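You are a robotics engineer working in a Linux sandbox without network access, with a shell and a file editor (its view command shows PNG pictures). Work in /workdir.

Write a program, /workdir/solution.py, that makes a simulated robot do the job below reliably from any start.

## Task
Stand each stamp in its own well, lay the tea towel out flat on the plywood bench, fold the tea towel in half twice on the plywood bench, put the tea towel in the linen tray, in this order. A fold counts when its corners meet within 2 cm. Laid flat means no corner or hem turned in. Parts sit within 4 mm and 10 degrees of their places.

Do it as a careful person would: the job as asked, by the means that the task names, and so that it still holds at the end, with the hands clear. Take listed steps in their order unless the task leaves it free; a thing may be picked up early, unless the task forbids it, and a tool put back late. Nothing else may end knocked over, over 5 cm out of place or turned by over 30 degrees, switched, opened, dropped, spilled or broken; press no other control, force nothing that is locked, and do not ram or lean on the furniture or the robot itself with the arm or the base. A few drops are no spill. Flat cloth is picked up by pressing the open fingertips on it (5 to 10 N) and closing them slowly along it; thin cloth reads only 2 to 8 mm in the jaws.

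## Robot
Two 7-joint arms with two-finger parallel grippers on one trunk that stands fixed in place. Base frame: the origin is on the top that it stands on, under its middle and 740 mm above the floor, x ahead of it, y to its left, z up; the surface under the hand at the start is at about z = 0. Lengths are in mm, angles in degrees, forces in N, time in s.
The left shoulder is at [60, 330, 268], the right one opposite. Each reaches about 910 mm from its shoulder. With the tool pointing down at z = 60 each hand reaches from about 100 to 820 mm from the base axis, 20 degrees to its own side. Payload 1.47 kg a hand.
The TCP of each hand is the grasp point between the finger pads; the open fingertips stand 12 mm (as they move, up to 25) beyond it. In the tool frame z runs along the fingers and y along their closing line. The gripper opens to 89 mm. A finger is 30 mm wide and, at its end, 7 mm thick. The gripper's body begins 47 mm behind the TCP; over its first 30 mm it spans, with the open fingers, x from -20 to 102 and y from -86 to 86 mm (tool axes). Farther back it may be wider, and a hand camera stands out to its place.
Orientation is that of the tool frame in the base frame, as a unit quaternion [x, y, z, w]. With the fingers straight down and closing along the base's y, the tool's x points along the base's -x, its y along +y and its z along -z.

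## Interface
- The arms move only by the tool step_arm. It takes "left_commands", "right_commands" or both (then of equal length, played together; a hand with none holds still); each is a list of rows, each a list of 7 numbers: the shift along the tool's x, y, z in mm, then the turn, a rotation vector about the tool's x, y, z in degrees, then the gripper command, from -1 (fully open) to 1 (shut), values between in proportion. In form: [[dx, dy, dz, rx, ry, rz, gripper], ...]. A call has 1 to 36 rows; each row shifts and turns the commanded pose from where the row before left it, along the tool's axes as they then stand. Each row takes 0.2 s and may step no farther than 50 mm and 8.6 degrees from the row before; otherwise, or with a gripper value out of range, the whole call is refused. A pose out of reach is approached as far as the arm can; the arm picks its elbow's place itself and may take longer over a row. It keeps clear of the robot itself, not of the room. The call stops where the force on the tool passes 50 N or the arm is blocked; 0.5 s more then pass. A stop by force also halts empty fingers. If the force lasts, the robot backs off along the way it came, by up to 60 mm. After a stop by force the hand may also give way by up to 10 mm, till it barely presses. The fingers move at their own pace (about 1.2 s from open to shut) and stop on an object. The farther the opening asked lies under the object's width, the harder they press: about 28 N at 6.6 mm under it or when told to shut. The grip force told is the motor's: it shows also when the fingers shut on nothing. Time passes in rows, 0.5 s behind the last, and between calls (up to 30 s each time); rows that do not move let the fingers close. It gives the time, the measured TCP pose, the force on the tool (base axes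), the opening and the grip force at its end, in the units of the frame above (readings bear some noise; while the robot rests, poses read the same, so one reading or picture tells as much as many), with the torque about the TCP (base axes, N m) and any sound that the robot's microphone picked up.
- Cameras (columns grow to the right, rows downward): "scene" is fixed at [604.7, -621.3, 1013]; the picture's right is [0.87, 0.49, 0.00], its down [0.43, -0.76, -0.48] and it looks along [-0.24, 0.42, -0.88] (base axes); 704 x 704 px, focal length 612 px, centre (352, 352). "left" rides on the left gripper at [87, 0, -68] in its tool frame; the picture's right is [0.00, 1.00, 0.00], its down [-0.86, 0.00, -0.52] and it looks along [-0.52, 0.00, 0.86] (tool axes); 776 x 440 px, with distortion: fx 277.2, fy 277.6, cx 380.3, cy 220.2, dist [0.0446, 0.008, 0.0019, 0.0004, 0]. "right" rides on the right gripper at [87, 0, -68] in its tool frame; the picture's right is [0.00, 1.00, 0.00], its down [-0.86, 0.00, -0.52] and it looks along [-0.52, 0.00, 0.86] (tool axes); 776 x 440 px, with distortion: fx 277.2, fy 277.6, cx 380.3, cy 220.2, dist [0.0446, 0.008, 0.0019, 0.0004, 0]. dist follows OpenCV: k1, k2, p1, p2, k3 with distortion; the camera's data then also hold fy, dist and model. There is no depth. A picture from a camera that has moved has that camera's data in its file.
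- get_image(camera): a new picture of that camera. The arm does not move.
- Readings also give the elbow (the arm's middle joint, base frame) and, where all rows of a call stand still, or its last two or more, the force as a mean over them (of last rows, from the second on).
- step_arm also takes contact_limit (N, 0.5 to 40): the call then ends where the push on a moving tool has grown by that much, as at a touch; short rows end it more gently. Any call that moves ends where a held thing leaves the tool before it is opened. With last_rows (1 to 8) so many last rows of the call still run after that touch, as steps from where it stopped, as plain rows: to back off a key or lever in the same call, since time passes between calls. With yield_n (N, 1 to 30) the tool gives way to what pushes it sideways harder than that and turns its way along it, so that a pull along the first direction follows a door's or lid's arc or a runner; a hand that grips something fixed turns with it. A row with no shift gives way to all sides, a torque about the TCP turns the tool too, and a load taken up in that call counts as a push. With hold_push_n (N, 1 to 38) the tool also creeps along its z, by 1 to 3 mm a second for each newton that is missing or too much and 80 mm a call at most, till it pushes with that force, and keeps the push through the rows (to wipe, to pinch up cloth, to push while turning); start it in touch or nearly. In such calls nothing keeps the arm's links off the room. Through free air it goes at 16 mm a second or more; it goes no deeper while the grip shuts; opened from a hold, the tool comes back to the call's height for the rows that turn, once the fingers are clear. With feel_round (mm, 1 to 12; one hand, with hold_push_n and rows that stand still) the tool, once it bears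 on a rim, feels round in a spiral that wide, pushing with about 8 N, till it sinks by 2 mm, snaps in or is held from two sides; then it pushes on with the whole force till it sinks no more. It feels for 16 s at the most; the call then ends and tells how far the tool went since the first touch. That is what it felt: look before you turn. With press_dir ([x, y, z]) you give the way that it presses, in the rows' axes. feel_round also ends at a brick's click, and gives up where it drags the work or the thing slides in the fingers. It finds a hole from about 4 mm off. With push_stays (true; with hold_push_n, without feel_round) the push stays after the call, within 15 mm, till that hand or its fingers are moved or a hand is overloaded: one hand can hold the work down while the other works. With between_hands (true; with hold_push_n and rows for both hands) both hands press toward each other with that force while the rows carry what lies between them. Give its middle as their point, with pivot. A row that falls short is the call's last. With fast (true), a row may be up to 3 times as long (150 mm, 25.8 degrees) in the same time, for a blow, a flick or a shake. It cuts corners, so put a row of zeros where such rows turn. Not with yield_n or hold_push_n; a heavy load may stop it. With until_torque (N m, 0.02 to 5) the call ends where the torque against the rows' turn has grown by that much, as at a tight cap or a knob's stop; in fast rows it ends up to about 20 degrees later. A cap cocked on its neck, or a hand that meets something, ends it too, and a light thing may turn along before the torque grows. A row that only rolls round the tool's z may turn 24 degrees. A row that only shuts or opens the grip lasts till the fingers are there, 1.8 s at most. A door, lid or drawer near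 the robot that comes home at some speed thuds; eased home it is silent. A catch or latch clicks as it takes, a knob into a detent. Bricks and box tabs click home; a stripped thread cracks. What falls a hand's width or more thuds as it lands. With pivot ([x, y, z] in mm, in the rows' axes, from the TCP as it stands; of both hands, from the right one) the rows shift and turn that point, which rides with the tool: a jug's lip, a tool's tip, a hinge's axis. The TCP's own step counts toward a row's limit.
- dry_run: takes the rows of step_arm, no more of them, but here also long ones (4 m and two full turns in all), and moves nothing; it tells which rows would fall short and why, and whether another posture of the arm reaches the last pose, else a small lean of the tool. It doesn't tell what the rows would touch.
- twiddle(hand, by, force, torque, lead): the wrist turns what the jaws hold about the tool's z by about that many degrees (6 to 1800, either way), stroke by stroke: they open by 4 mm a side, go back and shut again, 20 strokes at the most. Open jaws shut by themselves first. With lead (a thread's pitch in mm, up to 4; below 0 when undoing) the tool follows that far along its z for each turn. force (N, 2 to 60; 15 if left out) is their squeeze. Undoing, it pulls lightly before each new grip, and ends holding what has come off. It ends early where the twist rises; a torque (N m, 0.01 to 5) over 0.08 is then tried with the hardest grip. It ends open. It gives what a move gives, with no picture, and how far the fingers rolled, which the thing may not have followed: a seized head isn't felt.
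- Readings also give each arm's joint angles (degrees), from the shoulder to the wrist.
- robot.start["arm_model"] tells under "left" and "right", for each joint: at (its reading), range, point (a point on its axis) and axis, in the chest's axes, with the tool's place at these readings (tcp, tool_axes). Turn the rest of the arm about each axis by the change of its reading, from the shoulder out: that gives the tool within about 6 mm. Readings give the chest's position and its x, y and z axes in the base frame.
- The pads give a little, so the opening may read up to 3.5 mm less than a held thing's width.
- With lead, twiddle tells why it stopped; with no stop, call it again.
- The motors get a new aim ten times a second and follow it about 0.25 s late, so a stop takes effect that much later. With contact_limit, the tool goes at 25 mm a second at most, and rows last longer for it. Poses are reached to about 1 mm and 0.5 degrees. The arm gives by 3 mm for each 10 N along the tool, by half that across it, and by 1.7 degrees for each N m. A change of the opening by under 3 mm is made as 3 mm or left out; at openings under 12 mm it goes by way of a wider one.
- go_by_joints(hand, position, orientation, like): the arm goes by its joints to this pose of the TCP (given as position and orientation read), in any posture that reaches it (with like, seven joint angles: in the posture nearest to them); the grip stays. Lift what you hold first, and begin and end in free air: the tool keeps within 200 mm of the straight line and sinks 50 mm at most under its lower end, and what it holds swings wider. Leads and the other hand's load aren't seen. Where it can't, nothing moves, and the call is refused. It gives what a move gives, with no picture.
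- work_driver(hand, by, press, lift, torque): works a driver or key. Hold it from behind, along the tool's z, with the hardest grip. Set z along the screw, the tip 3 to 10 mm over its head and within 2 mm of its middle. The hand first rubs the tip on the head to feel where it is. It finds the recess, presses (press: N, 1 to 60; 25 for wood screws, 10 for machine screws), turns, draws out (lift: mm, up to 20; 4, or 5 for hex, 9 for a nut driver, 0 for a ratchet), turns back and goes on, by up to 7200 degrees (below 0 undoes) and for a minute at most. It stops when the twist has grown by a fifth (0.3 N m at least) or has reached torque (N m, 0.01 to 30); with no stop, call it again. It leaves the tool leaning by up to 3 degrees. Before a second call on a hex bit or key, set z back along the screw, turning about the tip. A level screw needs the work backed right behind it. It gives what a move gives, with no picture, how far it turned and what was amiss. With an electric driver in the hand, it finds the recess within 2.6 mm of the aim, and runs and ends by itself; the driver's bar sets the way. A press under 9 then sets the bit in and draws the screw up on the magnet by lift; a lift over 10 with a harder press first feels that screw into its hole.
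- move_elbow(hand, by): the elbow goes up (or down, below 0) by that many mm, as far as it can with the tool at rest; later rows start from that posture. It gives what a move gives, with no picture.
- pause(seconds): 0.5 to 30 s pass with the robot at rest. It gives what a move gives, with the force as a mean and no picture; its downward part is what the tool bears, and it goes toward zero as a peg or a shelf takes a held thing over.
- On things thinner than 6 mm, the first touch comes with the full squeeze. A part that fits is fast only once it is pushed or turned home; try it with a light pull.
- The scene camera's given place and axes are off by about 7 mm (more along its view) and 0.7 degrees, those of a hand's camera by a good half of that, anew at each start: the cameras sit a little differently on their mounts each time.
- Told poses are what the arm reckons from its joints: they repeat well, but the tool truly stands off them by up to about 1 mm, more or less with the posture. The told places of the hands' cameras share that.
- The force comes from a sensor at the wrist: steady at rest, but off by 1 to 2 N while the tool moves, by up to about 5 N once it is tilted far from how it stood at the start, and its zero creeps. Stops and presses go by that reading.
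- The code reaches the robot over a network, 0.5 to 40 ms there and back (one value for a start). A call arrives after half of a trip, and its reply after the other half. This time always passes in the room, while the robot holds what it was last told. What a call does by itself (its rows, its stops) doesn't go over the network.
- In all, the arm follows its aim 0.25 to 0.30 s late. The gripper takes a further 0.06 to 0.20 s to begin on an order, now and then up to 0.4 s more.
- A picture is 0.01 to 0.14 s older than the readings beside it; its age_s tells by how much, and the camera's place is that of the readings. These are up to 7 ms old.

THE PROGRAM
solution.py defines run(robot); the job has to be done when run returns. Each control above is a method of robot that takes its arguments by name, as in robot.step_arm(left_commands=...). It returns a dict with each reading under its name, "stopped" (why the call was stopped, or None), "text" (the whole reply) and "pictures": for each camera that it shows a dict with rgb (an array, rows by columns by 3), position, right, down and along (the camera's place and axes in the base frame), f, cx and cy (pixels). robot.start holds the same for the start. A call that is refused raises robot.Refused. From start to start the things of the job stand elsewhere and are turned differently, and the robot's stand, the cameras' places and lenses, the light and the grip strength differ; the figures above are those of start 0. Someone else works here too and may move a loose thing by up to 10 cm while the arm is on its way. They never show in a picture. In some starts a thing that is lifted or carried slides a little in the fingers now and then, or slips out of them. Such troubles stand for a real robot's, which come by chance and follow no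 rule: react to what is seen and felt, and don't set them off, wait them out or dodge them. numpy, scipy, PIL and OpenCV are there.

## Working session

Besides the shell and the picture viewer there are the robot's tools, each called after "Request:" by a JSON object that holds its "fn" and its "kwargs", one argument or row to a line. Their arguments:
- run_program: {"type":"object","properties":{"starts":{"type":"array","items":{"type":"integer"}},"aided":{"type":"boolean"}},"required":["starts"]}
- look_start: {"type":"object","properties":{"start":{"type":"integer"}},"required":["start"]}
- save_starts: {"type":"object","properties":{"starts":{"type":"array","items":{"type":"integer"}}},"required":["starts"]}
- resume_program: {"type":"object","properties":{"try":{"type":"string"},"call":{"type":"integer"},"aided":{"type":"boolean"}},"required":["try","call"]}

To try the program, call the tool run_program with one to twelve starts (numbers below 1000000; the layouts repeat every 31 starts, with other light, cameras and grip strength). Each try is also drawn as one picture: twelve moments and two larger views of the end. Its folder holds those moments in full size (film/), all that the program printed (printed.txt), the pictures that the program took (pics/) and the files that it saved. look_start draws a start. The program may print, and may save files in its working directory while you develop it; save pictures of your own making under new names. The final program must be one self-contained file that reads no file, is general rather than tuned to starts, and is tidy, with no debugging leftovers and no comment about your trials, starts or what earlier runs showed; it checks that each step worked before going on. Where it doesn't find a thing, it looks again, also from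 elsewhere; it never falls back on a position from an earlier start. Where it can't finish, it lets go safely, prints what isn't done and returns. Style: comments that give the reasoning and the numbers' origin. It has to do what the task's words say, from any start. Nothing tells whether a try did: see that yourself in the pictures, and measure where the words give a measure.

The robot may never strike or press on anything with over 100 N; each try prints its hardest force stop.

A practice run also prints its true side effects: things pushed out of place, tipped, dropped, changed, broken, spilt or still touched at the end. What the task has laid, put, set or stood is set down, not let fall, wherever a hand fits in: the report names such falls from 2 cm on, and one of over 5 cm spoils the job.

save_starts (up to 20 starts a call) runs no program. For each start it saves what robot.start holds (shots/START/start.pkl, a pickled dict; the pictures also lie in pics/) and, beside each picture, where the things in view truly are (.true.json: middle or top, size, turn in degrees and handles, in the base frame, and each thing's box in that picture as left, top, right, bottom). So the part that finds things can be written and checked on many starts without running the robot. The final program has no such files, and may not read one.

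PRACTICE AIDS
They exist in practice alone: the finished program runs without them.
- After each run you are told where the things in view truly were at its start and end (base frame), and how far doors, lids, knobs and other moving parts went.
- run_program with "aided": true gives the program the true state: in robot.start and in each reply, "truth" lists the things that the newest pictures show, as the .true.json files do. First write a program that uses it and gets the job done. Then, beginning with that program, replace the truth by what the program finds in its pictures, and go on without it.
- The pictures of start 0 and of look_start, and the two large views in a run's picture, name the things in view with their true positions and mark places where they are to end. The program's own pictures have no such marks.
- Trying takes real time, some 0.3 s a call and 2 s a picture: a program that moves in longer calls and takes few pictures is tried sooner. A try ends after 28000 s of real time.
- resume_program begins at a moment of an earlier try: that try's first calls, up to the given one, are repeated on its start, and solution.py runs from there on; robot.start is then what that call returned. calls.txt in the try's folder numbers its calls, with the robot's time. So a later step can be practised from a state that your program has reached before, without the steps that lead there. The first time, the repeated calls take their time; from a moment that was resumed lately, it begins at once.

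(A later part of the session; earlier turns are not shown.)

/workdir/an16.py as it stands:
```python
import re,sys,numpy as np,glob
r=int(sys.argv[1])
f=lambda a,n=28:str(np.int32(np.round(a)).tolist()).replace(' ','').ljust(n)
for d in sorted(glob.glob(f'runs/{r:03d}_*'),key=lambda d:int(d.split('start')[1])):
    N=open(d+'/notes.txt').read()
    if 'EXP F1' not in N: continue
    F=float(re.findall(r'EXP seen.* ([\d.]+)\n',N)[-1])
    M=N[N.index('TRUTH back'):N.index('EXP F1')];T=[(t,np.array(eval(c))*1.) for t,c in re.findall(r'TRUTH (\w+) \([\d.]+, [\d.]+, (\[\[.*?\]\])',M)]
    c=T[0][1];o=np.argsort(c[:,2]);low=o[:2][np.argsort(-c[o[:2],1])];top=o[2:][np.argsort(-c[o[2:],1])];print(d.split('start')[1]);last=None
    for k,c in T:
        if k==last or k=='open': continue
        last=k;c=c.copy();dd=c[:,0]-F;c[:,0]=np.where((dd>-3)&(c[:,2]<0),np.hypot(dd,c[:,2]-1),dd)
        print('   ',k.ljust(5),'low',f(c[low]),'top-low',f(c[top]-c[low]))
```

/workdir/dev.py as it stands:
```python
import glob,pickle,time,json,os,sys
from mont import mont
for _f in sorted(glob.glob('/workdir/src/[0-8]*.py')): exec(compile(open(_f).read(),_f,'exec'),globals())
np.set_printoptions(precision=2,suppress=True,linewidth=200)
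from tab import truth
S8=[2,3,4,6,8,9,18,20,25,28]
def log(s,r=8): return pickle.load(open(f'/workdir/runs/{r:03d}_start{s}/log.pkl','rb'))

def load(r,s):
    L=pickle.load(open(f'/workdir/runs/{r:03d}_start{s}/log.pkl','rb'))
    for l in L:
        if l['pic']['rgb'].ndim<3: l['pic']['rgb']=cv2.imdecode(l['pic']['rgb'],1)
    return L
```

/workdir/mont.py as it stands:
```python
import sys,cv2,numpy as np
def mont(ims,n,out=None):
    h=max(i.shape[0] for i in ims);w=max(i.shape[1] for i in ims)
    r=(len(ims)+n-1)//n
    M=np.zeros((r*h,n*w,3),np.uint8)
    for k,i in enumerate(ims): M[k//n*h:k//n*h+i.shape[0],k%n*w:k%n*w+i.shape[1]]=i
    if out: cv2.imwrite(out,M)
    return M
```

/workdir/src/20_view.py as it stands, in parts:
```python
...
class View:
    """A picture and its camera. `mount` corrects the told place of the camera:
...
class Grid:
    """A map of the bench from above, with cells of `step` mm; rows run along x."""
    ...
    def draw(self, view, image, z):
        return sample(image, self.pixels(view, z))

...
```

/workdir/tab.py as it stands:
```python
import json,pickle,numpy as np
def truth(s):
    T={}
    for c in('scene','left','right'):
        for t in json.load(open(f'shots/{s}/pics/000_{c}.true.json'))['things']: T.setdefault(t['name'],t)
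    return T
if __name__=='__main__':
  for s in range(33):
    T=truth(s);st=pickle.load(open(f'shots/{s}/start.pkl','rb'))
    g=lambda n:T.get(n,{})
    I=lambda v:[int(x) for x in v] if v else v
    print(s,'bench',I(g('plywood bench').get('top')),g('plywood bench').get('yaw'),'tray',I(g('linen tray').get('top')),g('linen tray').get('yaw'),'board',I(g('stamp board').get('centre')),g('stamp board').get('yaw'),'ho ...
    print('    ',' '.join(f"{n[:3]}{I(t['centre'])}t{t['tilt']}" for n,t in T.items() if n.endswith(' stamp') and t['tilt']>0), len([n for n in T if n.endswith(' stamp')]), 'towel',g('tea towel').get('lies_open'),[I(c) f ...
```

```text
truly, parts that move: brown carton back bottom flap turns from 90 (shut) to 0 (open) degrees: 0 at the start, 0 to 0 on the way, 0 at the end; brown carton right bottom flap turns from 90 (shut) to 0 (open) degrees: -0 at the start, -0 to -0 on the way, -0 at the end; brown carton left bottom flap turns from 90 (shut) to 0 (open) degrees: 0 at the start, 0 to 0 on the way, 0 at the end; brown carton front bottom flap turns from 90 (shut) to 0 (open) degrees: 0 at the start, 0 to 0 on the way, 0 at the end; brown carton back wall turns from 90 (shut) to 0 (open) degrees: 178 at the start, 178 to 178 on the way, 178 at the end; brown carton left wall turns from 90 (shut) to 0 (open) degrees: 2 at the start, 2 to 2 on the way, 2 at the end
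EXP dirty 1
EXP out [[3,-1,-25],[-3,3,-12]]
EXP over [[18,104,2],[25,-205,-12],[-420,105,5],[-406,-201,1]] 1.0
EXP flat ('face', 80, 135, 20) 1 [[-25,106,2],[-12,-203,1],[-462,104,5],[-448,-201,1]] 1.0
EXP out [[-1,0,-5],[-2,-1,-15]]
EXP d -14 a [0,3] low [[-4,117,1],[-19,-189,1]] moved [[10,1],[-2,-2]]
EXP F1 [6,118,1] [1,-1,2] [7,-1,10] [-27,-309,0] 
EXP F1b [6,118,1] [1,-1,2] [7,-1,10] [-27,-309,0] 
EXP out [13,116,-1] [0,-1,3] [11,-2,8] [-24,-306,2] 
EXP trouble F2 corner not held

start 22: the program ran to its end; ended at 417 s after 196 calls; force stops 0; side effects: none; picture: runs/027_start22/film.png
truly, at the start (base frame, mm): round stamp middle [581.0, 445.0, 35.0], turned 90.0 degrees; square stamp middle [516.0, 307.0, 35.0], turned -120.0 degrees; triangle stamp middle [576.0, 385.0, 35.0], turned 90.0 degrees; hexagon stamp middle [581.0, 265.0, 35.0], turned 90.0 degrees; oblong stamp middle [484.0, 420.0, 35.0], turned 46.0 degrees; oval stamp middle [545.0, 204.0, 11.0], turned -47.0 degrees; diamond stamp middle [589.0, 200.0, 26.0], turned -133.0 degrees; pentagon stamp middle [508.0, 543.0, 11.0], turned 2.0 degrees; tea towel middle [377.0, -24.0, 10.0], its own corners [[529.0, -21.0, 1.0], [486.0, 59.0, 30.0], [228.0, 20.0, 1.0], [261.0, -89.0, 1.0]], 42% lying open; linen tray top [410.0, -373.0, 4.0], turned 80.0 degrees; stamp holder middle [386.0, 355.0, 18.0], turned 90.0 degrees; stamp board middle [456.0, 355.0, 5.0], turned 90.0 degrees
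truly, at the end (base frame, mm): round stamp middle [581.0, 445.0, 35.0], turned 90.0 degrees; square stamp middle [516.0, 307.0, 35.0], turned -120.0 degrees; triangle stamp middle [576.0, 385.0, 35.0], turned 90.0 degrees; hexagon stamp middle [581.0, 265.0, 35.0], turned 90.0 degrees; oblong stamp middle [484.0, 420.0, 35.0], turned 46.0 degrees; oval stamp middle [545.0, 204.0, 11.0], turned -47.0 degrees; diamond stamp middle [589.0, 200.0, 26.0], turned -133.0 degrees; pentagon stamp middle [508.0, 543.0, 11.0], turned 2.0 degrees; tea towel middle [460.0, -375.0, 26.0], its own corners [[536.0, -237.0, 1.0], [525.0, -455.0, 14.0], [408.0, -494.0, 19.0], [503.0, -218.0, 1.0]], 32% lying open; plywood bench top [236.0, 10.0, 0.0], turned 90.0 degrees; linen tray top [410.0, -373.0, 4.0], turned 80.0 degrees; stamp holder middle [386.0, 355.0, 18.0], turned 90.0 degrees; stamp board middle [456.0, 355.0, 5.0], turned 90.0 degrees; linen tray middle [410.0, -373.0, 13.0], turned 80.0 degrees
truly, parts that move: brown carton back bottom flap turns from 90 (shut) to 0 (open) degrees: 0 at the start, 0 to 0 on the way, 0 at the end; brown carton right bottom flap turns from 90 (shut) to 0 (open) degrees: -0 at the start, -0 to -0 on the way, -0 at the end; brown carton left bottom flap turns from 90 (shut) to 0 (open) degrees: 0 at the start, 0 to 0 on the way, 0 at the end; brown carton front bottom flap turns from 90 (shut) to 0 (open) degrees: 0 at the start, 0 to 0 on the way, 0 at the end; brown carton back wall turns from 90 (shut) to 0 (open) degrees: 178 at the start, 178 to 178 on the way, 178 at the end; brown carton left wall turns from 90 (shut) to 0 (open) degrees: 2 at the start, 2 to 2 on the way, 2 at the end
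EXP dirty 1
EXP out [[-5,-7,-7],[-3,-3,-7]]
EXP over [[33,126,-25],[18,-181,-6],[-406,119,3],[-416,-191,1]] 1.0
EXP flat ('face', 65, 150, 20) 1 [[-17,130,2],[-26,-177,1],[-457,118,3],[-464,-191,1]] 1.0
EXP out [[0,1,-16],[0,0,-17]]
EXP d 17 a [3,0] low [[-24,117,1],[-7,-191,1]] moved [[2,1],[8,-2]]
EXP F1 [-22,118,1] [7,0,5] [1,1,1] [23,-311,0] 
EXP F1b [-22,118,1] [8,0,4] [1,2,1] [23,-311,0] 
EXP out [-9,116,1] [10,1,5] [2,2,1] [19,-312,0] 
EXP held [-10,114,1] [16,-1,3] [4,6,16] [16,-313,-1] 
EXP F2 [-8,113,1] [17,-2,3] [124,197,16] [-121,-191,0] 
EXP F2b [1,113,1] [20,-4,4] [118,193,17] [-113,-188,0] 
EXP T [-132,-455,14] [11,218,-13] [95,276,-18] [-117,-39,5]

start 26: the program ran to its end; ended at 439 s after 197 calls; force stops 0; side effects: none; picture: runs/027_start26/film.png
truly, at the start (base frame, mm): round stamp middle [558.0, 509.0, 13.0], turned 35.0 degrees; square stamp middle [424.0, 255.0, 35.0], turned -14.0 degrees; triangle stamp middle [552.0, 355.0, 35.0], turned 91.0 degrees; hexagon stamp middle [531.0, 215.0, 35.0], turned 90.0 degrees; oblong stamp middle [431.0, 322.0, 35.0], turned 4.0 degrees; oval stamp middle [451.0, 208.0, 35.0], turned 92.0 degrees; diamond stamp middle [544.0, 151.0, 26.0], turned -143.0 degrees; pentagon stamp middle [452.0, 379.0, 35.0], turned -146.0 degrees; tea towel middle [377.0, -91.0, 10.0], its own corners [[528.0, -85.0, 1.0], [484.0, -12.0, 29.0], [226.0, -45.0, 1.0], [260.0, -155.0, 1.0]], 42% lying open; plywood bench top [186.0, -40.0, 0.0], turned 90.0 degrees; linen tray top [357.0, -434.0, 4.0], turned 97.0 degrees; stamp board middle [406.0, 305.0, 5.0], turned 90.0 degrees; stamp holder middle [336.0, 305.0, 18.0], turned 90.0 degrees
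truly, at the end (base frame, mm): round stamp middle [558.0, 509.0, 13.0], turned 35.0 degrees; square stamp middle [424.0, 255.0, 35.0], turned -14.0 degrees; triangle stamp middle [552.0, 355.0, 35.0], turned 91.0 degrees; hexagon stamp middle [531.0, 215.0, 35.0], turned 90.0 degrees; oblong stamp middle [431.0, 322.0, 35.0], turned 4.0 degrees; oval stamp middle [451.0, 208.0, 35.0], turned 92.0 degrees; diamond stamp middle [544.0, 151.0, 26.0], turned -143.0 degrees; pentagon stamp middle [452.0, 379.0, 35.0], turned -146.0 degrees; tea towel middle [464.0, -532.0, 20.0], its own corners [[520.0, -544.0, 1.0], [518.0, -547.0, 3.0], [565.0, -541.0, 4.0], [388.0, -569.0, 1.0]], 22% lying open; plywood bench top [186.0, -40.0, 0.0], turned 90.0 degrees; linen tray top [357.0, -434.0, 4.0], turned 97.0 degrees; stamp holder middle [336.0, 305.0, 18.0], turned 90.0 degrees; stamp board middle [406.0, 305.0, 5.0], turned 90.0 degrees; linen tray middle [357.0, -434.0, 13.0], turned 97.0 degrees
truly, parts that move: brown carton back bottom flap turns from 90 (shut) to 0 (open) degrees: 0 at the start, 0 to 0 on the way, 0 at the end; brown carton right bottom flap turns from 90 (shut) to 0 (open) degrees: -0 at the start, -0 to -0 on the way, -0 at the end; brown carton left bottom flap turns from 90 (shut) to 0 (open) degrees: 0 at the start, 0 to 0 on the way, 0 at the end; brown carton back wall turns from 90 (shut) to 0 (open) degrees: 178 at the start, 178 to 178 on the way, 178 at the end; brown carton front bottom flap turns from 90 (shut) to 0 (open) degrees: 0 at the start, 0 to 0 on the way, 0 at the end; brown carton left wall turns from 90 (shut) to 0 (open) degrees: 2 at the start, 2 to 2 on the way, 2 at the end
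EXP dirty 1
EXP flat ('take', 70) 2 [[-28,38,1],[-50,-272,1],[-460,86,1],[-484,-216,5]] 0.99
EXP out [[-2,-2,-15],[-2,-1,-21]]
EXP d -14 a [2,4] low [[-14,101,1],[-20,-204,1]] moved [[21,-16],[1,-22]]
EXP F1 [8,85,1] [5,-6,1] [20,0,5] [-26,-311,0] 
EXP F1b [6,84,1] [5,-6,1] [21,0,5] [-26,-309,0] 
EXP out [34,81,-22] [3,-5,-1] [20,1,-20] [-26,-309,22] 
EXP held [34,77,-24] [4,-6,-2] [19,-2,14] [-34,-308,25] 
EXP F2 [35,86,-25] [2,-5,-1] [149,165,-28] [-142,-165,35] 
EXP F2b [23,86,-5] [4,-5,-1] [149,167,-8] [-142,-166,15] 
EXP T [-84,-544,1] [-2,-3,2] [177,28,3] [-132,-25,0]

start 30: the program ran to its end; ended at 316 s after 150 calls; force stops 0; side effects: printed towel is still touched; picture: runs/027_start30/film.png
truly, at the start (base frame, mm): round stamp middle [549.0, 384.0, 35.0], turned 105.0 degrees; square stamp middle [478.0, 261.0, 35.0], turned -155.0 degrees; triangle stamp middle [576.0, 335.0, 35.0], turned 90.0 degrees; hexagon stamp middle [546.0, 115.0, 13.0], turned -14.0 degrees; oblong stamp middle [513.0, 323.0, 35.0], turned -170.0 degrees; oval stamp middle [471.0, 164.0, 26.0], turned 77.0 degrees; diamond stamp middle [579.0, 251.0, 35.0], turned 57.0 degrees; pentagon stamp middle [491.0, 381.0, 35.0], turned 63.0 degrees; tea towel middle [392.0, -80.0, 11.0], its own corners [[541.0, -60.0, 1.0], [494.0, 16.0, 29.0], [239.0, -47.0, 1.0], [283.0, -151.0, 1.0]], 42% lying open; plywood bench top [236.0, -40.0, 0.0], turned 90.0 degrees; linen tray top [447.0, -416.0, 4.0], turned 101.0 degrees; stamp holder middle [386.0, 305.0, 18.0], turned 90.0 degrees; stamp board middle [456.0, 305.0, 5.0], turned 90.0 degrees
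truly, at the end (base frame, mm): round stamp middle [549.0, 384.0, 35.0], turned 105.0 degrees; square stamp middle [478.0, 261.0, 35.0], turned -155.0 degrees; triangle stamp middle [576.0, 335.0, 35.0], turned 90.0 degrees; hexagon stamp middle [546.0, 115.0, 13.0], turned -14.0 degrees; oblong stamp middle [513.0, 323.0, 35.0], turned -170.0 degrees; oval stamp middle [471.0, 164.0, 26.0], turned 77.0 degrees; diamond stamp middle [579.0, 251.0, 35.0], turned 57.0 degrees; pentagon stamp middle [491.0, 381.0, 35.0], turned 63.0 degrees; tea towel middle [561.0, -117.0, 3.0], its own corners [[668.0, 42.0, 2.0], [656.0, 44.0, 1.0], [672.0, -263.0, 17.0], [668.0, -262.0, 18.0]], 51% lying open; plywood bench top [236.0, -40.0, 0.0], turned 90.0 degrees; linen tray top [448.0, -401.0, 4.0], turned 101.0 degrees; linen tray middle [448.0, -401.0, 13.0], turned 101.0 degrees; crayon box middle [393.0, -328.0, -252.0], turned 92.0 degrees; brown carton left bottom flap middle [421.0, -155.0, -260.0], turned to 0.0 degrees (shut 90.0, open 0.0); brown carton front bottom flap middle [425.0, -125.0, -266.0], turned to 0.0 degrees (shut 90.0, open 0.0); brown carton left wall middle [336.0, -155.0, -260.0], turned to 2.0 degrees (shut 90.0, open 0.0)
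truly, parts that move: brown carton back bottom flap turns from 90 (shut) to 0 (open) degrees: 0 at the start, 0 to 0 on the way, 0 at the end; brown carton right bottom flap turns from 90 (shut) to 0 (open) degrees: -0 at the start, -0 to -0 on the way, -0 at the end; brown carton left bottom flap turns from 90 (shut) to 0 (open) degrees: 0 at the start, 0 to 0 on the way, 0 at the end; brown carton back wall turns from 90 (shut) to 0 (open) degrees: 178 at the start, 178 to 178 on the way, 178 at the end; brown carton left wall turns from 90 (shut) to 0 (open) degrees: 2 at the start, 2 to 2 on the way, 2 at the end; brown carton front bottom flap turns from 90 (shut) to 0 (open) degrees: 0 at the start, 0 to 0 on the way, 0 at the end
EXP dirty 1
EXP out [[-3,-2,-7],[1,2,-19]]
EXP over [[33,64,-21],[23,-238,-8],[-406,55,1],[-411,-253,4]] 1.0
EXP flat ('face', 80, 135, 20) 1 [[-19,78,3],[-17,-227,1],[-457,51,1],[-450,-258,4]] 1.0
EXP out [[1,0,-11],[-2,2,-12]]
EXP d 16 a [2,1] low [[-13,32,1],[-13,-275,1]] moved [[1,15],[20,11]]
EXP F1 [-12,47,1] [12,-1,2] [-2,0,2] [19,-311,0] 
EXP F1b [-14,46,1] [12,-3,1] [-4,1,2] [21,-308,0] 
EXP out [-1,47,1] [13,-3,1] [-4,2,7] [19,-312,-6] 
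EXP trouble F2 spine not held

start 31: the program ran to its end; ended at 393 s after 182 calls; force stops 0; side effects: none; picture: runs/027_start31/film.png
truly, at the start (base frame, mm): round stamp middle [555.0, 492.0, 13.0], turned -3.0 degrees; square stamp middle [431.0, 268.0, 35.0], turned 16.0 degrees; triangle stamp middle [526.0, 335.0, 35.0], turned 90.0 degrees; hexagon stamp middle [458.0, 161.0, 26.0], turned 83.0 degrees; oblong stamp middle [484.0, 322.0, 35.0], turned 167.0 degrees; oval stamp middle [491.0, 250.0, 35.0], turned -142.0 degrees; diamond stamp middle [548.0, 260.0, 35.0], turned 2.0 degrees; pentagon stamp middle [474.0, 450.0, 26.0], turned -82.0 degrees; tea towel middle [419.0, -66.0, 10.0], its own corners [[573.0, -75.0, 1.0], [534.0, 15.0, 29.0], [273.0, -15.0, 1.0], [298.0, -122.0, 1.0]], 41% lying open; plywood bench top [186.0, -40.0, 0.0], turned 90.0 degrees; linen tray top [386.0, -426.0, 4.0], turned 111.0 degrees; stamp board middle [406.0, 305.0, 5.0], turned 90.0 degrees; stamp holder middle [336.0, 305.0, 18.0], turned 90.0 degrees
truly, at the end (base frame, mm): round stamp middle [555.0, 492.0, 13.0], turned -3.0 degrees; square stamp middle [431.0, 268.0, 35.0], turned 16.0 degrees; triangle stamp middle [526.0, 335.0, 35.0], turned 90.0 degrees; hexagon stamp middle [458.0, 161.0, 26.0], turned 83.0 degrees; oblong stamp middle [484.0, 322.0, 35.0], turned 167.0 degrees; oval stamp middle [491.0, 250.0, 35.0], turned -142.0 degrees; diamond stamp middle [548.0, 260.0, 35.0], turned 2.0 degrees; pentagon stamp middle [474.0, 450.0, 26.0], turned -82.0 degrees; tea towel middle [502.0, -77.0, 3.0], its own corners [[615.0, -234.0, 1.0], [603.0, -236.0, 3.0], [609.0, 73.0, 0.0], [599.0, 79.0, 4.0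]], 52% lying open; linen tray middle [386.0, -426.0, 13.0], turned 111.0 degrees; brown carton left bottom flap middle [371.0, -155.0, -260.0], turned to 0.0 degrees (shut 90.0, open 0.0); brown carton front bottom flap middle [375.0, -125.0, -266.0], turned to 0.0 degrees (shut 90.0, open 0.0); crayon box middle [343.0, -328.0, -252.0], turned 92.0 degrees; kit goods tray middle [281.0, -375.0, -262.0], turned 90.0 degrees; brown carton back bottom flap middle [375.0, 25.0, -257.0], turned to 0.0 degrees (shut 90.0, open 0.0); brown carton right bottom flap middle [371.0, 55.0, -264.0], turned to -0.0 degrees (shut 90.0, open 0.0)
truly, parts that move: brown carton back bottom flap turns from 90 (shut) to 0 (open) degrees: 0 at the start, 0 to 0 on the way, 0 at the end; brown carton left bottom flap turns from 90 (shut) to 0 (open) degrees: 0 at the start, 0 to 0 on the way, 0 at the end; brown carton right bottom flap turns from 90 (shut) to 0 (open) degrees: -0 at the start, -0 to -0 on the way, -0 at the end; brown carton front bottom flap turns from 90 (shut) to 0 (open) degrees: 0 at the start, 0 to 0 on the way, 0 at the end; brown carton back wall turns from 90 (shut) to 0 (open) degrees: 178 at the start, 178 to 178 on the way, 178 at the end; brown carton left wall turns from 90 (shut) to 0 (open) degrees: 2 at the start, 2 to 2 on the way, 2 at the end
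EXP dirty 1
EXP out [[4,-2,-27],[-3,3,-12]]
EXP over [[4,90,13],[16,-218,0],[-368,94,18],[-362,-201,28]] 0.93
EXP out [[-6,-3,14],[0,1,-10]]
EXP over [[32,107,-27],[22,-200,-9],[-408,103,1],[-418,-209,1]] 0.99
EXP flat ('face', 65, 150, 20) 2 [[-16,105,1],[-26,-203,1],[-456,104,1],[-468,-208,1]] 1.0
EXP out [[-1,-1,-18],[-1,0,-13]]
EXP d 13 a [4,2] low [[-12,83,6],[-6,-229,1]] moved [[3,0],[19,0]]
EXP F1 [-10,83,4] [9,-6,-3] [-11,-2,2] [22,-312,-3] 
EXP F1b [-10,83,4] [9,-6,-3] [-12,-3,2] [22,-311,-3] 
EXP out [-4,83,4] [10,-6,-4] [-12,-3,5] [22,-313,-6] 
EXP trouble F2 corner not held

start 32: the program ran to its end; ended at 276 s after 131 calls; force stops 0; side effects: none; picture: runs/027_start32/film.png
truly, at the start (base frame, mm): round stamp middle [518.0, 496.0, 26.0], turned 115.0 degrees; square stamp middle [490.0, 279.0, 35.0], turned 107.0 degrees; triangle stamp middle [576.0, 385.0, 35.0], turned 90.0 degrees; hexagon stamp middle [581.0, 265.0, 35.0], turned 90.0 degrees; oblong stamp middle [505.0, 363.0, 35.0], turned 14.0 degrees; oval stamp middle [557.0, 205.0, 26.0], turned -67.0 degrees; diamond stamp middle [581.0, 325.0, 35.0], turned 90.0 degrees; pentagon stamp middle [483.0, 435.0, 35.0], turned -127.0 degrees; tea towel middle [384.0, 16.0, 12.0], its own corners [[527.0, 66.0, 1.0], [458.0, 139.0, 35.0], [224.0, 19.0, 1.0], [292.0, -79.0, 1.0]], 40% lying open; plywood bench top [236.0, 10.0, 0.0], turned 90.0 degrees; linen tray top [459.0, -359.0, 4.0], turned 115.0 degrees; stamp holder middle [386.0, 355.0, 18.0], turned 90.0 degrees; stamp board middle [456.0, 355.0, 5.0], turned 90.0 degrees; linen tray middle [459.0, -359.0, 13.0], turned 115.0 degrees
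truly, at the end (base frame, mm): round stamp middle [518.0, 496.0, 26.0], turned 115.0 degrees; square stamp middle [490.0, 279.0, 35.0], turned 107.0 degrees; triangle stamp middle [576.0, 385.0, 35.0], turned 90.0 degrees; hexagon stamp middle [581.0, 265.0, 35.0], turned 90.0 degrees; oblong stamp middle [505.0, 363.0, 35.0], turned 14.0 degrees; oval stamp middle [557.0, 205.0, 26.0], turned -67.0 degrees; diamond stamp middle [581.0, 325.0, 35.0], turned 90.0 degrees; pentagon stamp middle [483.0, 435.0, 35.0], turned -127.0 degrees; tea towel middle [554.0, -12.0, 3.0], its own corners [[647.0, 153.0, 2.0], [640.0, 155.0, 1.0], [672.0, -157.0, -2.0], [668.0, -157.0, 1.0]], 51% lying open; plywood bench top [236.0, 10.0, 0.0], turned 90.0 degrees; linen tray top [459.0, -359.0, 4.0], turned 115.0 degrees; linen tray middle [459.0, -359.0, 13.0], turned 115.0 degrees; brown carton left bottom flap middle [421.0, -105.0, -260.0], turned to 0.0 degrees (shut 90.0, open 0.0); brown carton front bottom flap middle [425.0, -75.0, -266.0], turned to 0.0 degrees (shut 90.0, open 0.0); crayon box middle [393.0, -278.0, -252.0], turned 92.0 degrees
truly, parts that move: brown carton back bottom flap turns from 90 (shut) to 0 (open) degrees: 0 at the start, 0 to 0 on the way, 0 at the end; brown carton right bottom flap turns from 90 (shut) to 0 (open) degrees: -0 at the start, -0 to -0 on the way, -0 at the end; brown carton left bottom flap turns from 90 (shut) to 0 (open) degrees: 0 at the start, 0 to 0 on the way, 0 at the end; brown carton back wall turns from 90 (shut) to 0 (open) degrees: 178 at the start, 178 to 178 on the way, 178 at the end; brown carton front bottom flap turns from 90 (shut) to 0 (open) degrees: 0 at the start, 0 to 0 on the way, 0 at the end;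 brown carton left wall turns from 90 (shut) to 0 (open) degrees: 2 at the start, 2 to 2 on the way, 2 at the end
EXP dirty 1
EXP flat ('take', 70) 1 [[-26,188,1],[-15,-120,1],[-459,133,1],[-446,-159,1]] 0.97
EXP out [[2,0,-15],[-1,0,-11]]
EXP d 21 a [6,1] low [[-22,123,1],[-20,-183,1]] moved [[1,36],[34,30]]
EXP F1 [-21,159,1] [6,-2,2] [-4,2,1] [35,-312,0] 
EXP F1b [-24,158,1] [7,-2,1] [-4,3,2] [36,-309,0] 
EXP out [-18,159,1] [7,-2,1] [-4,3,3] [36,-313,-3] 
EXP trouble F2 the left arm fell short

start 36: the program ran to its end; ended at 491 s after 229 calls; force stops 0; side effects: none; picture: runs/027_start36/film.png
truly, at the start (base frame, mm): round stamp middle [561.0, 356.0, 35.0], turned 11.0 degrees; square stamp middle [461.0, 275.0, 35.0], turned 90.0 degrees; triangle stamp middle [439.0, 337.0, 35.0], turned -145.0 degrees; hexagon stamp middle [531.0, 215.0, 35.0], turned 90.0 degrees; oblong stamp middle [443.0, 382.0, 35.0], turned -92.0 degrees; oval stamp middle [483.0, 209.0, 35.0], turned -147.0 degrees; diamond stamp middle [531.0, 275.0, 35.0], turned 90.0 degrees; pentagon stamp middle [413.0, 486.0, 11.0], turned 14.0 degrees; tea towel middle [413.0, -81.0, 12.0], its own corners [[562.0, -60.0, 1.0], [517.0, 16.0, 30.0], [260.0, -38.0, 1.0], [300.0, -143.0, 1.0]], 42% lying open; plywood bench top [186.0, -40.0, 0.0], turned 90.0 degrees; linen tray top [386.0, -414.0, 4.0], turned 78.0 degrees; stamp holder middle [336.0, 305.0, 18.0], turned 90.0 degrees; stamp board middle [406.0, 305.0, 5.0], turned 90.0 degrees
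truly, at the end (base frame, mm): round stamp middle [561.0, 356.0, 35.0], turned 11.0 degrees; square stamp middle [461.0, 275.0, 35.0], turned 90.0 degrees; triangle stamp middle [439.0, 337.0, 35.0], turned -145.0 degrees; hexagon stamp middle [531.0, 215.0, 35.0], turned 90.0 degrees; oblong stamp middle [443.0, 382.0, 35.0], turned -92.0 degrees; oval stamp middle [483.0, 209.0, 35.0], turned -147.0 degrees; diamond stamp middle [531.0, 275.0, 35.0], turned 90.0 degrees; pentagon stamp middle [413.0, 486.0, 11.0], turned 14.0 degrees; tea towel middle [415.0, -386.0, 19.0], its own corners [[518.0, -337.0, 26.0], [513.0, -335.0, 30.0], [525.0, -314.0, 18.0], [343.0, -510.0, 5.0]], 28% lying open; plywood bench top [186.0, -40.0, 0.0], turned 90.0 degrees; linen tray top [386.0, -414.0, 4.0], turned 78.0 degrees; stamp holder middle [336.0, 305.0, 18.0], turned 90.0 degrees; stamp board middle [406.0, 305.0, 5.0], turned 90.0 degrees; linen tray middle [386.0, -414.0, 13.0], turned 78.0 degrees
truly, parts that move: brown carton left bottom flap turns from 90 (shut) to 0 (open) degrees: 0 at the start, 0 to 0 on the way, 0 at the end; brown carton back bottom flap turns from 90 (shut) to 0 (open) degrees: 0 at the start, 0 to 0 on the way, 0 at the end; brown carton right bottom flap turns from 90 (shut) to 0 (open) degrees: -0 at the start, -0 to -0 on the way, -0 at the end; brown carton front bottom flap turns from 90 (shut) to 0 (open) degrees: 0 at the start, 0 to 0 on the way, 0 at the end; brown carton left wall turns from 90 (shut) to 0 (open) degrees: 2 at the start, 2 to 2 on the way, 2 at the end; brown carton back wall turns from 90 (shut) to 0 (open) degrees: 178 at the start, 178 to 178 on the way, 178 at the end
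EXP tug
EXP dirty 1
EXP dirty 5
EXP out [[0,-2,-5],[-3,1,-9]]
EXP over [[28,94,-10],[36,-213,-26],[-408,100,3],[-400,-212,1]] 0.99
EXP flat ('face', 80, 135, 20) 1 [[-24,97,1],[-12,-212,2],[-462,98,3],[-450,-211,2]] 1.0
EXP out [[-2,-1,-8],[0,1,-13]]
EXP d -13 a [0,4] low [[-6,118,2],[-12,-191,1]] moved [[12,0],[7,-4]]
EXP F1 [6,118,1] [6,-11,1] [17,-4,-3] [-10,-313,0] 
EXP F1b [0,115,1] [5,-11,1] [13,-4,0] [-12,-309,0] 
EXP out [16,115,1] [6,-11,1] [15,-4,-4] [-11,-311,0] 
EXP held [16,114,1] [6,-11,1] [18,-3,16] [-17,-313,0] 
EXP F2 [16,115,1] [3,-10,1] [160,180,-2] [-150,-175,0] 
EXP F2b [16,115,1] [3,-10,1] [160,179,-2] [-150,-174,0] 
EXP T [-86,-337,26] [-5,2,4] [182,196,13] [-175,-173,-21]

start 49: the program ran to its end; ended at 431 s after 200 calls; force stops 0; side effects: none; picture: runs/027_start49/film.png
truly, at the start (base frame, mm): round stamp middle [497.0, 478.0, 35.0], turned -24.0 degrees; square stamp middle [417.0, 257.0, 35.0], turned -81.0 degrees; triangle stamp middle [476.0, 385.0, 35.0], turned 90.0 degrees; hexagon stamp middle [497.0, 199.0, 26.0], turned 132.0 degrees; oblong stamp middle [406.0, 374.0, 35.0], turned 170.0 degrees; oval stamp middle [397.0, 210.0, 26.0], turned 91.0 degrees; diamond stamp middle [476.0, 287.0, 35.0], turned -119.0 degrees; pentagon stamp middle [409.0, 447.0, 35.0], turned 90.0 degrees; tea towel middle [305.0, -7.0, 13.0], its own corners [[455.0, -4.0, 1.0], [418.0, 79.0, 29.0], [155.0, 42.0, 1.0], [188.0, -67.0, 1.0]], 40% lying open; linen tray top [315.0, -377.0, 4.0], turned 101.0 degrees; stamp board middle [356.0, 355.0, 5.0], turned 90.0 degrees; stamp holder middle [286.0, 355.0, 18.0], turned 90.0 degrees
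truly, at the end (base frame, mm): round stamp middle [497.0, 478.0, 35.0], turned -24.0 degrees; square stamp middle [417.0, 257.0, 35.0], turned -81.0 degrees; triangle stamp middle [476.0, 385.0, 35.0], turned 90.0 degrees; hexagon stamp middle [497.0, 199.0, 26.0], turned 132.0 degrees; oblong stamp middle [406.0, 374.0, 35.0], turned 170.0 degrees; oval stamp middle [397.0, 210.0, 26.0], turned 91.0 degrees; diamond stamp middle [476.0, 287.0, 35.0], turned -119.0 degrees; pentagon stamp middle [409.0, 447.0, 35.0], turned 90.0 degrees; tea towel middle [398.0, -243.0, 25.0], its own corners [[494.0, -141.0, 1.0], [362.0, -361.0, 5.0], [439.0, -166.0, 1.0], [451.0, -178.0, 1.0]], 23% lying open; plywood bench top [136.0, 10.0, 0.0], turned 90.0 degrees; linen tray top [316.0, -376.0, 4.0], turned 100.0 degrees; stamp board middle [356.0, 355.0, 5.0], turned 90.0 degrees; stamp holder middle [286.0, 355.0, 18.0], turned 90.0 degrees; linen tray middle [316.0, -376.0, 13.0], turned 100.0 degrees
truly, parts that move: brown carton back bottom flap turns from 90 (shut) to 0 (open) degrees: 0 at the start, 0 to 0 on the way, 0 at the end; brown carton right bottom flap turns from 90 (shut) to 0 (open) degrees: -0 at the start, -0 to -0 on the way, -0 at the end; brown carton left bottom flap turns from 90 (shut) to 0 (open) degrees: 0 at the start, 0 to 0 on the way, 0 at the end; brown carton front bottom flap turns from 90 (shut) to 0 (open) degrees: 0 at the start, 0 to 0 on the way, 0 at the end; brown carton back wall turns from 90 (shut) to 0 (open) degrees: 178 at the start, 178 to 178 on the way, 178 at the end; brown carton left wall turns from 90 (shut) to 0 (open) degrees: 2 at the start, 2 to 2 on the way, 2 at the end
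EXP dirty 1
EXP out [[2,-1,-23],[-3,2,-10]]
EXP over [[8,103,-3],[19,-195,-10],[-426,116,3],[-420,-190,1]] 1.0
EXP flat ('face', 65, 150, 20) 1 [[-30,109,1],[-16,-193,1],[-462,116,3],[-454,-191,1]] 1.0
EXP out [[-6,-4,-12],[-2,0,-14]]
EXP d -15 a [-4,4] low [[-2,123,1],[-20,-183,1]] moved [[25,-35],[4,-37]]
EXP F1 [22,88,-7] [4,-1,-2] [25,4,-5] [-38,-308,8] 
EXP F1b [18,86,-5] [4,0,-1] [30,5,-3] [-39,-305,6] 
EXP out [34,88,-24] [1,1,3] [29,4,-18] [-40,-308,25] 
EXP held [34,86,-23] [1,2,3] [38,6,14] [-47,-308,24] 
EXP F2 [35,83,-24] [1,1,0] [179,159,-29] [-163,-147,28] 
EXP F2b [30,83,-17] [1,1,-1] [183,159,-18] [-167,-147,19] 
EXP T [-114,-166,1] [12,-12,0] [132,220,-4] [-77,-195,4]

start 57: the program ran to its end; ended at 380 s after 172 calls; force stops 0; side effects: none; picture: runs/027_start57/film.png
truly, at the start (base frame, mm): round stamp middle [558.0, 509.0, 13.0], turned 35.0 degrees; square stamp middle [424.0, 255.0, 35.0], turned -14.0 degrees; triangle stamp middle [552.0, 355.0, 35.0], turned 91.0 degrees; hexagon stamp middle [531.0, 215.0, 35.0], turned 90.0 degrees; oblong stamp middle [431.0, 322.0, 35.0], turned 4.0 degrees; oval stamp middle [451.0, 208.0, 35.0], turned 92.0 degrees; diamond stamp middle [544.0, 151.0, 26.0], turned -143.0 degrees; pentagon stamp middle [452.0, 379.0, 35.0], turned -146.0 degrees; tea towel middle [377.0, -91.0, 10.0], its own corners [[528.0, -85.0, 1.0], [484.0, -12.0, 29.0], [226.0, -45.0, 1.0], [260.0, -155.0, 1.0]], 42% lying open; plywood bench top [186.0, -40.0, 0.0], turned 90.0 degrees; linen tray top [357.0, -434.0, 4.0], turned 97.0 degrees; stamp holder middle [336.0, 305.0, 18.0], turned 90.0 degrees; stamp board middle [406.0, 305.0, 5.0], turned 90.0 degrees
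truly, at the end (base frame, mm): round stamp middle [558.0, 509.0, 13.0], turned 35.0 degrees; square stamp middle [424.0, 255.0, 35.0], turned -14.0 degrees; triangle stamp middle [552.0, 355.0, 35.0], turned 91.0 degrees; hexagon stamp middle [531.0, 215.0, 35.0], turned 90.0 degrees; oblong stamp middle [431.0, 322.0, 35.0], turned 4.0 degrees; oval stamp middle [451.0, 208.0, 35.0], turned 92.0 degrees; diamond stamp middle [544.0, 151.0, 26.0], turned -143.0 degrees; pentagon stamp middle [452.0, 379.0, 35.0], turned -146.0 degrees; tea towel middle [329.0, -420.0, 20.0], its own corners [[460.0, -297.0, 15.0], [337.0, -410.0, 5.0], [226.0, -433.0, 22.0], [448.0, -293.0, 24.0]], 29% lying open; plywood bench top [186.0, -40.0, 0.0], turned 90.0 degrees; linen tray top [357.0, -434.0, 4.0], turned 97.0 degrees; stamp holder middle [336.0, 305.0, 18.0], turned 90.0 degrees; stamp board middle [406.0, 305.0, 5.0], turned 90.0 degrees; linen tray middle [357.0, -434.0, 13.0], turned 97.0 degrees
truly, parts that move: brown carton back bottom flap turns from 90 (shut) to 0 (open) degrees: 0 at the start, 0 to 0 on the way, 0 at the end; brown carton right bottom flap turns from 90 (shut) to 0 (open) degrees: -0 at the start, -0 to -0 on the way, -0 at the end; brown carton left bottom flap turns from 90 (shut) to 0 (open) degrees: 0 at the start, 0 to 0 on the way, 0 at the end; brown carton back wall turns from 90 (shut) to 0 (open) degrees: 178 at the start, 178 to 178 on the way, 178 at the end; brown carton front bottom flap turns from 90 (shut) to 0 (open) degrees: 0 at the start, 0 to 0 on the way, 0 at the end; brown carton left wall turns from 90 (shut) to 0 (open) degrees: 2 at the start, 2 to 2 on the way, 2 at the end
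EXP dirty 1
EXP flat ('take', 70) 1 [[-22,126,2],[-23,-177,11],[-456,89,10],[-451,-209,1]] 0.98
EXP out [[4,-1,-19],[0,0,-9]]
EXP d 22 a [8,-1] low [[-16,65,1],[-9,-243,1]] moved [[8,27],[12,23]]
EXP F1 [-8,92,1] [40,-11,-27] [20,7,2] [11,-312,0] 
EXP F1b [-20,90,1] [43,-9,-9] [19,6,4] [14,-309,0] 
EXP out [-7,91,1] [41,-8,-31] [19,5,3] [14,-314,0] 
EXP held [-7,88,1] [41,-8,-30] [19,3,14] [4,-314,0] 
EXP F2 [-9,92,1] [43,-3,-31] [38,72,-10] [-6,-67,5] 81
EXP F2b [-16,82,1] [48,-10,-16] [44,67,-4] [-11,-67,4] 81
EXP T [-266,-410,5] [123,113,10] [222,140,2] [-111,-23,17]
```

```bash
cd /workdir; python an16.py 27 2>&1 | grep -v back | head -60; cat vy.py
```

```text
0
    apex  low [[-11,86,1],[-6,-226,1]]     top-low [[-203,9,206],[-208,19,205]]
    laid  low [[-12,88,1],[9,-224,0]]      top-low [[-1,-8,24],[-16,6,25]]     
    F1    low [[-12,90,1],[13,-222,-1]]    top-low [[13,-5,0],[-8,-2,4]]       
1
    apex  low [[-10,165,3],[-15,-146,1]]   top-low [[-208,-28,204],[-203,-12,205]]
    laid  low [[4,166,2],[-12,-148,1]]     top-low [[-14,-8,20],[-5,11,22]]    
    F1    low [[2,199,3],[7,-116,0]]       top-low [[-9,-5,0],[8,4,1]]         
18
    apex  low [[-4,117,1],[-19,-189,1]]    top-low [[-213,-6,205],[-198,-2,208]]
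    laid  low [[6,117,1],[-21,-191,1]]     top-low [[-9,-3,24],[-3,5,26]]      
    F1    low [[6,118,1],[-21,-191,1]]     top-low [[1,-1,2],[7,-1,10]]        
22
    apex  low [[-24,117,1],[-7,-191,1]]    top-low [[-197,1,207],[-214,10,205]]
    laid  low [[-22,118,1],[1,-193,1]]     top-low [[-7,-7,26],[-4,8,24]]      
    F1    low [[-22,118,1],[1,-193,1]]     top-low [[7,0,5],[1,1,1]]           
26
    apex  low [[-14,101,1],[-20,-204,1]]   top-low [[-207,-19,204],[-202,-10,208]]
    laid  low [[-4,100,2],[-16,-205,1]]    top-low [[-7,-5,19],[-8,3,25]]      
    F1    low [[8,85,1],[-18,-226,1]]      top-low [[5,-6,1],[20,0,5]]         
30
    apex  low [[-13,32,1],[-13,-275,1]]    top-low [[-205,17,208],[-205,26,206]]
    laid  low [[-9,33,1],[0,-274,1]]       top-low [[-4,-4,27],[-11,5,23]]     
    F1    low [[-12,47,1],[7,-264,1]]      top-low [[12,-1,2],[-2,0,2]]        
31
    apex  low [[-12,83,6],[-6,-229,1]]     top-low [[-203,9,201],[-209,24,205]]
    laid  low [[-10,84,6],[12,-228,1]]     top-low [[-4,-11,18],[-19,6,24]]    
    F1    low [[-10,83,4],[12,-229,1]]     top-low [[9,-6,-3],[-11,-2,2]]      
32
    apex  low [[-22,123,1],[-20,-183,1]]   top-low [[-204,12,210],[-206,23,205]]
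    laid  low [[-20,125,1],[-6,-183,1]]    top-low [[-7,-7,24],[-10,4,22]]     
    F1    low [[-21,159,1],[14,-153,1]]    top-low [[6,-2,2],[-4,2,1]]         
36
    apex  low [[-6,118,2],[-12,-191,1]]    top-low [[-207,-18,204],[-202,-6,208]]
    laid  low [[4,116,4],[-6,-191,1]]      top-low [[-11,-5,19],[-8,6,25]]     
    F1    low [[6,118,1],[-4,-195,1]]      top-low [[6,-11,1],[17,-4,-3]]      
49
    apex  low [[-2,123,1],[-20,-183,1]]    top-low [[-214,-5,207],[-197,1,208]]
    laid  low [[6,125,1],[-14,-184,1]]     top-low [[-2,-5,28],[-10,7,26]]     
    F1    low [[22,88,-7],[-16,-220,1]]    top-low [[4,-1,-2],[25,4,-5]]       
57
    apex  low [[-16,65,1],[-9,-243,1]]     top-low [[-200,13,212],[-209,30,205]]
    laid  low [[-7,59,1],[-7,-244,1]]      top-low [[-15,-3,27],[10,7,25]]     
    F1    low [[-8,92,1],[3,-220,1]]       top-low [[40,-11,-27],[20,7,2]]     
# first try only
from dev import *
r=int(sys.argv[1]);n=int(sys.argv[3]);tags=sys.argv[4:];ims=[]
for s in sys.argv[2].split(','):
    L=load(r,int(s));i=[k for k,l in enumerate(L) if l.get('tag')==tags[0]][-1]
    for t in tags[1:]:
        for l in L[i:]:
            if l.get('tag') and l['tag']+l['cam'][0]==t:
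                im=np.ascontiguousarray(l['pic']['rgb'][...,::-1][150:420,230:530]);im=cv2.resize(im,(1600//n,1440//n),interpolation=cv2.INTER_AREA)
                cv2.putText(im,s+' '+l['tag'],(3,14),0,.5,(255,0,0));ims.append(im);break
mont(ims,n,'v/a.jpg')
```

```bash
cd /workdir && cat > vs.py <<'E'
# vs.py RUN starts [tag]: all top views of a tag
from dev import *
r=int(sys.argv[1]);ims=[];tag=sys.argv[3] if len(sys.argv)>3 else 'S';G=Grid([60,-330],[700,230],1.8)
for s in sys.argv[2].split(','):
    for l in load(r,int(s)):
        if l.get('tag')==tag and l['cam']!='scene':
            v=View(l['pic'],l.get('mount',np.zeros(6)));im=np.ascontiguousarray(np.uint8(G.draw(v,v.rgb,2.))[::-1,::-1,::-1]);cv2.putText(im,s,(3,14),0,.5,(255,0,0));ims.append(im)
mont(ims,6,'v/a.jpg')
E
python vs.py 27 0,5,36,1,31
```

```text
(no output)
```

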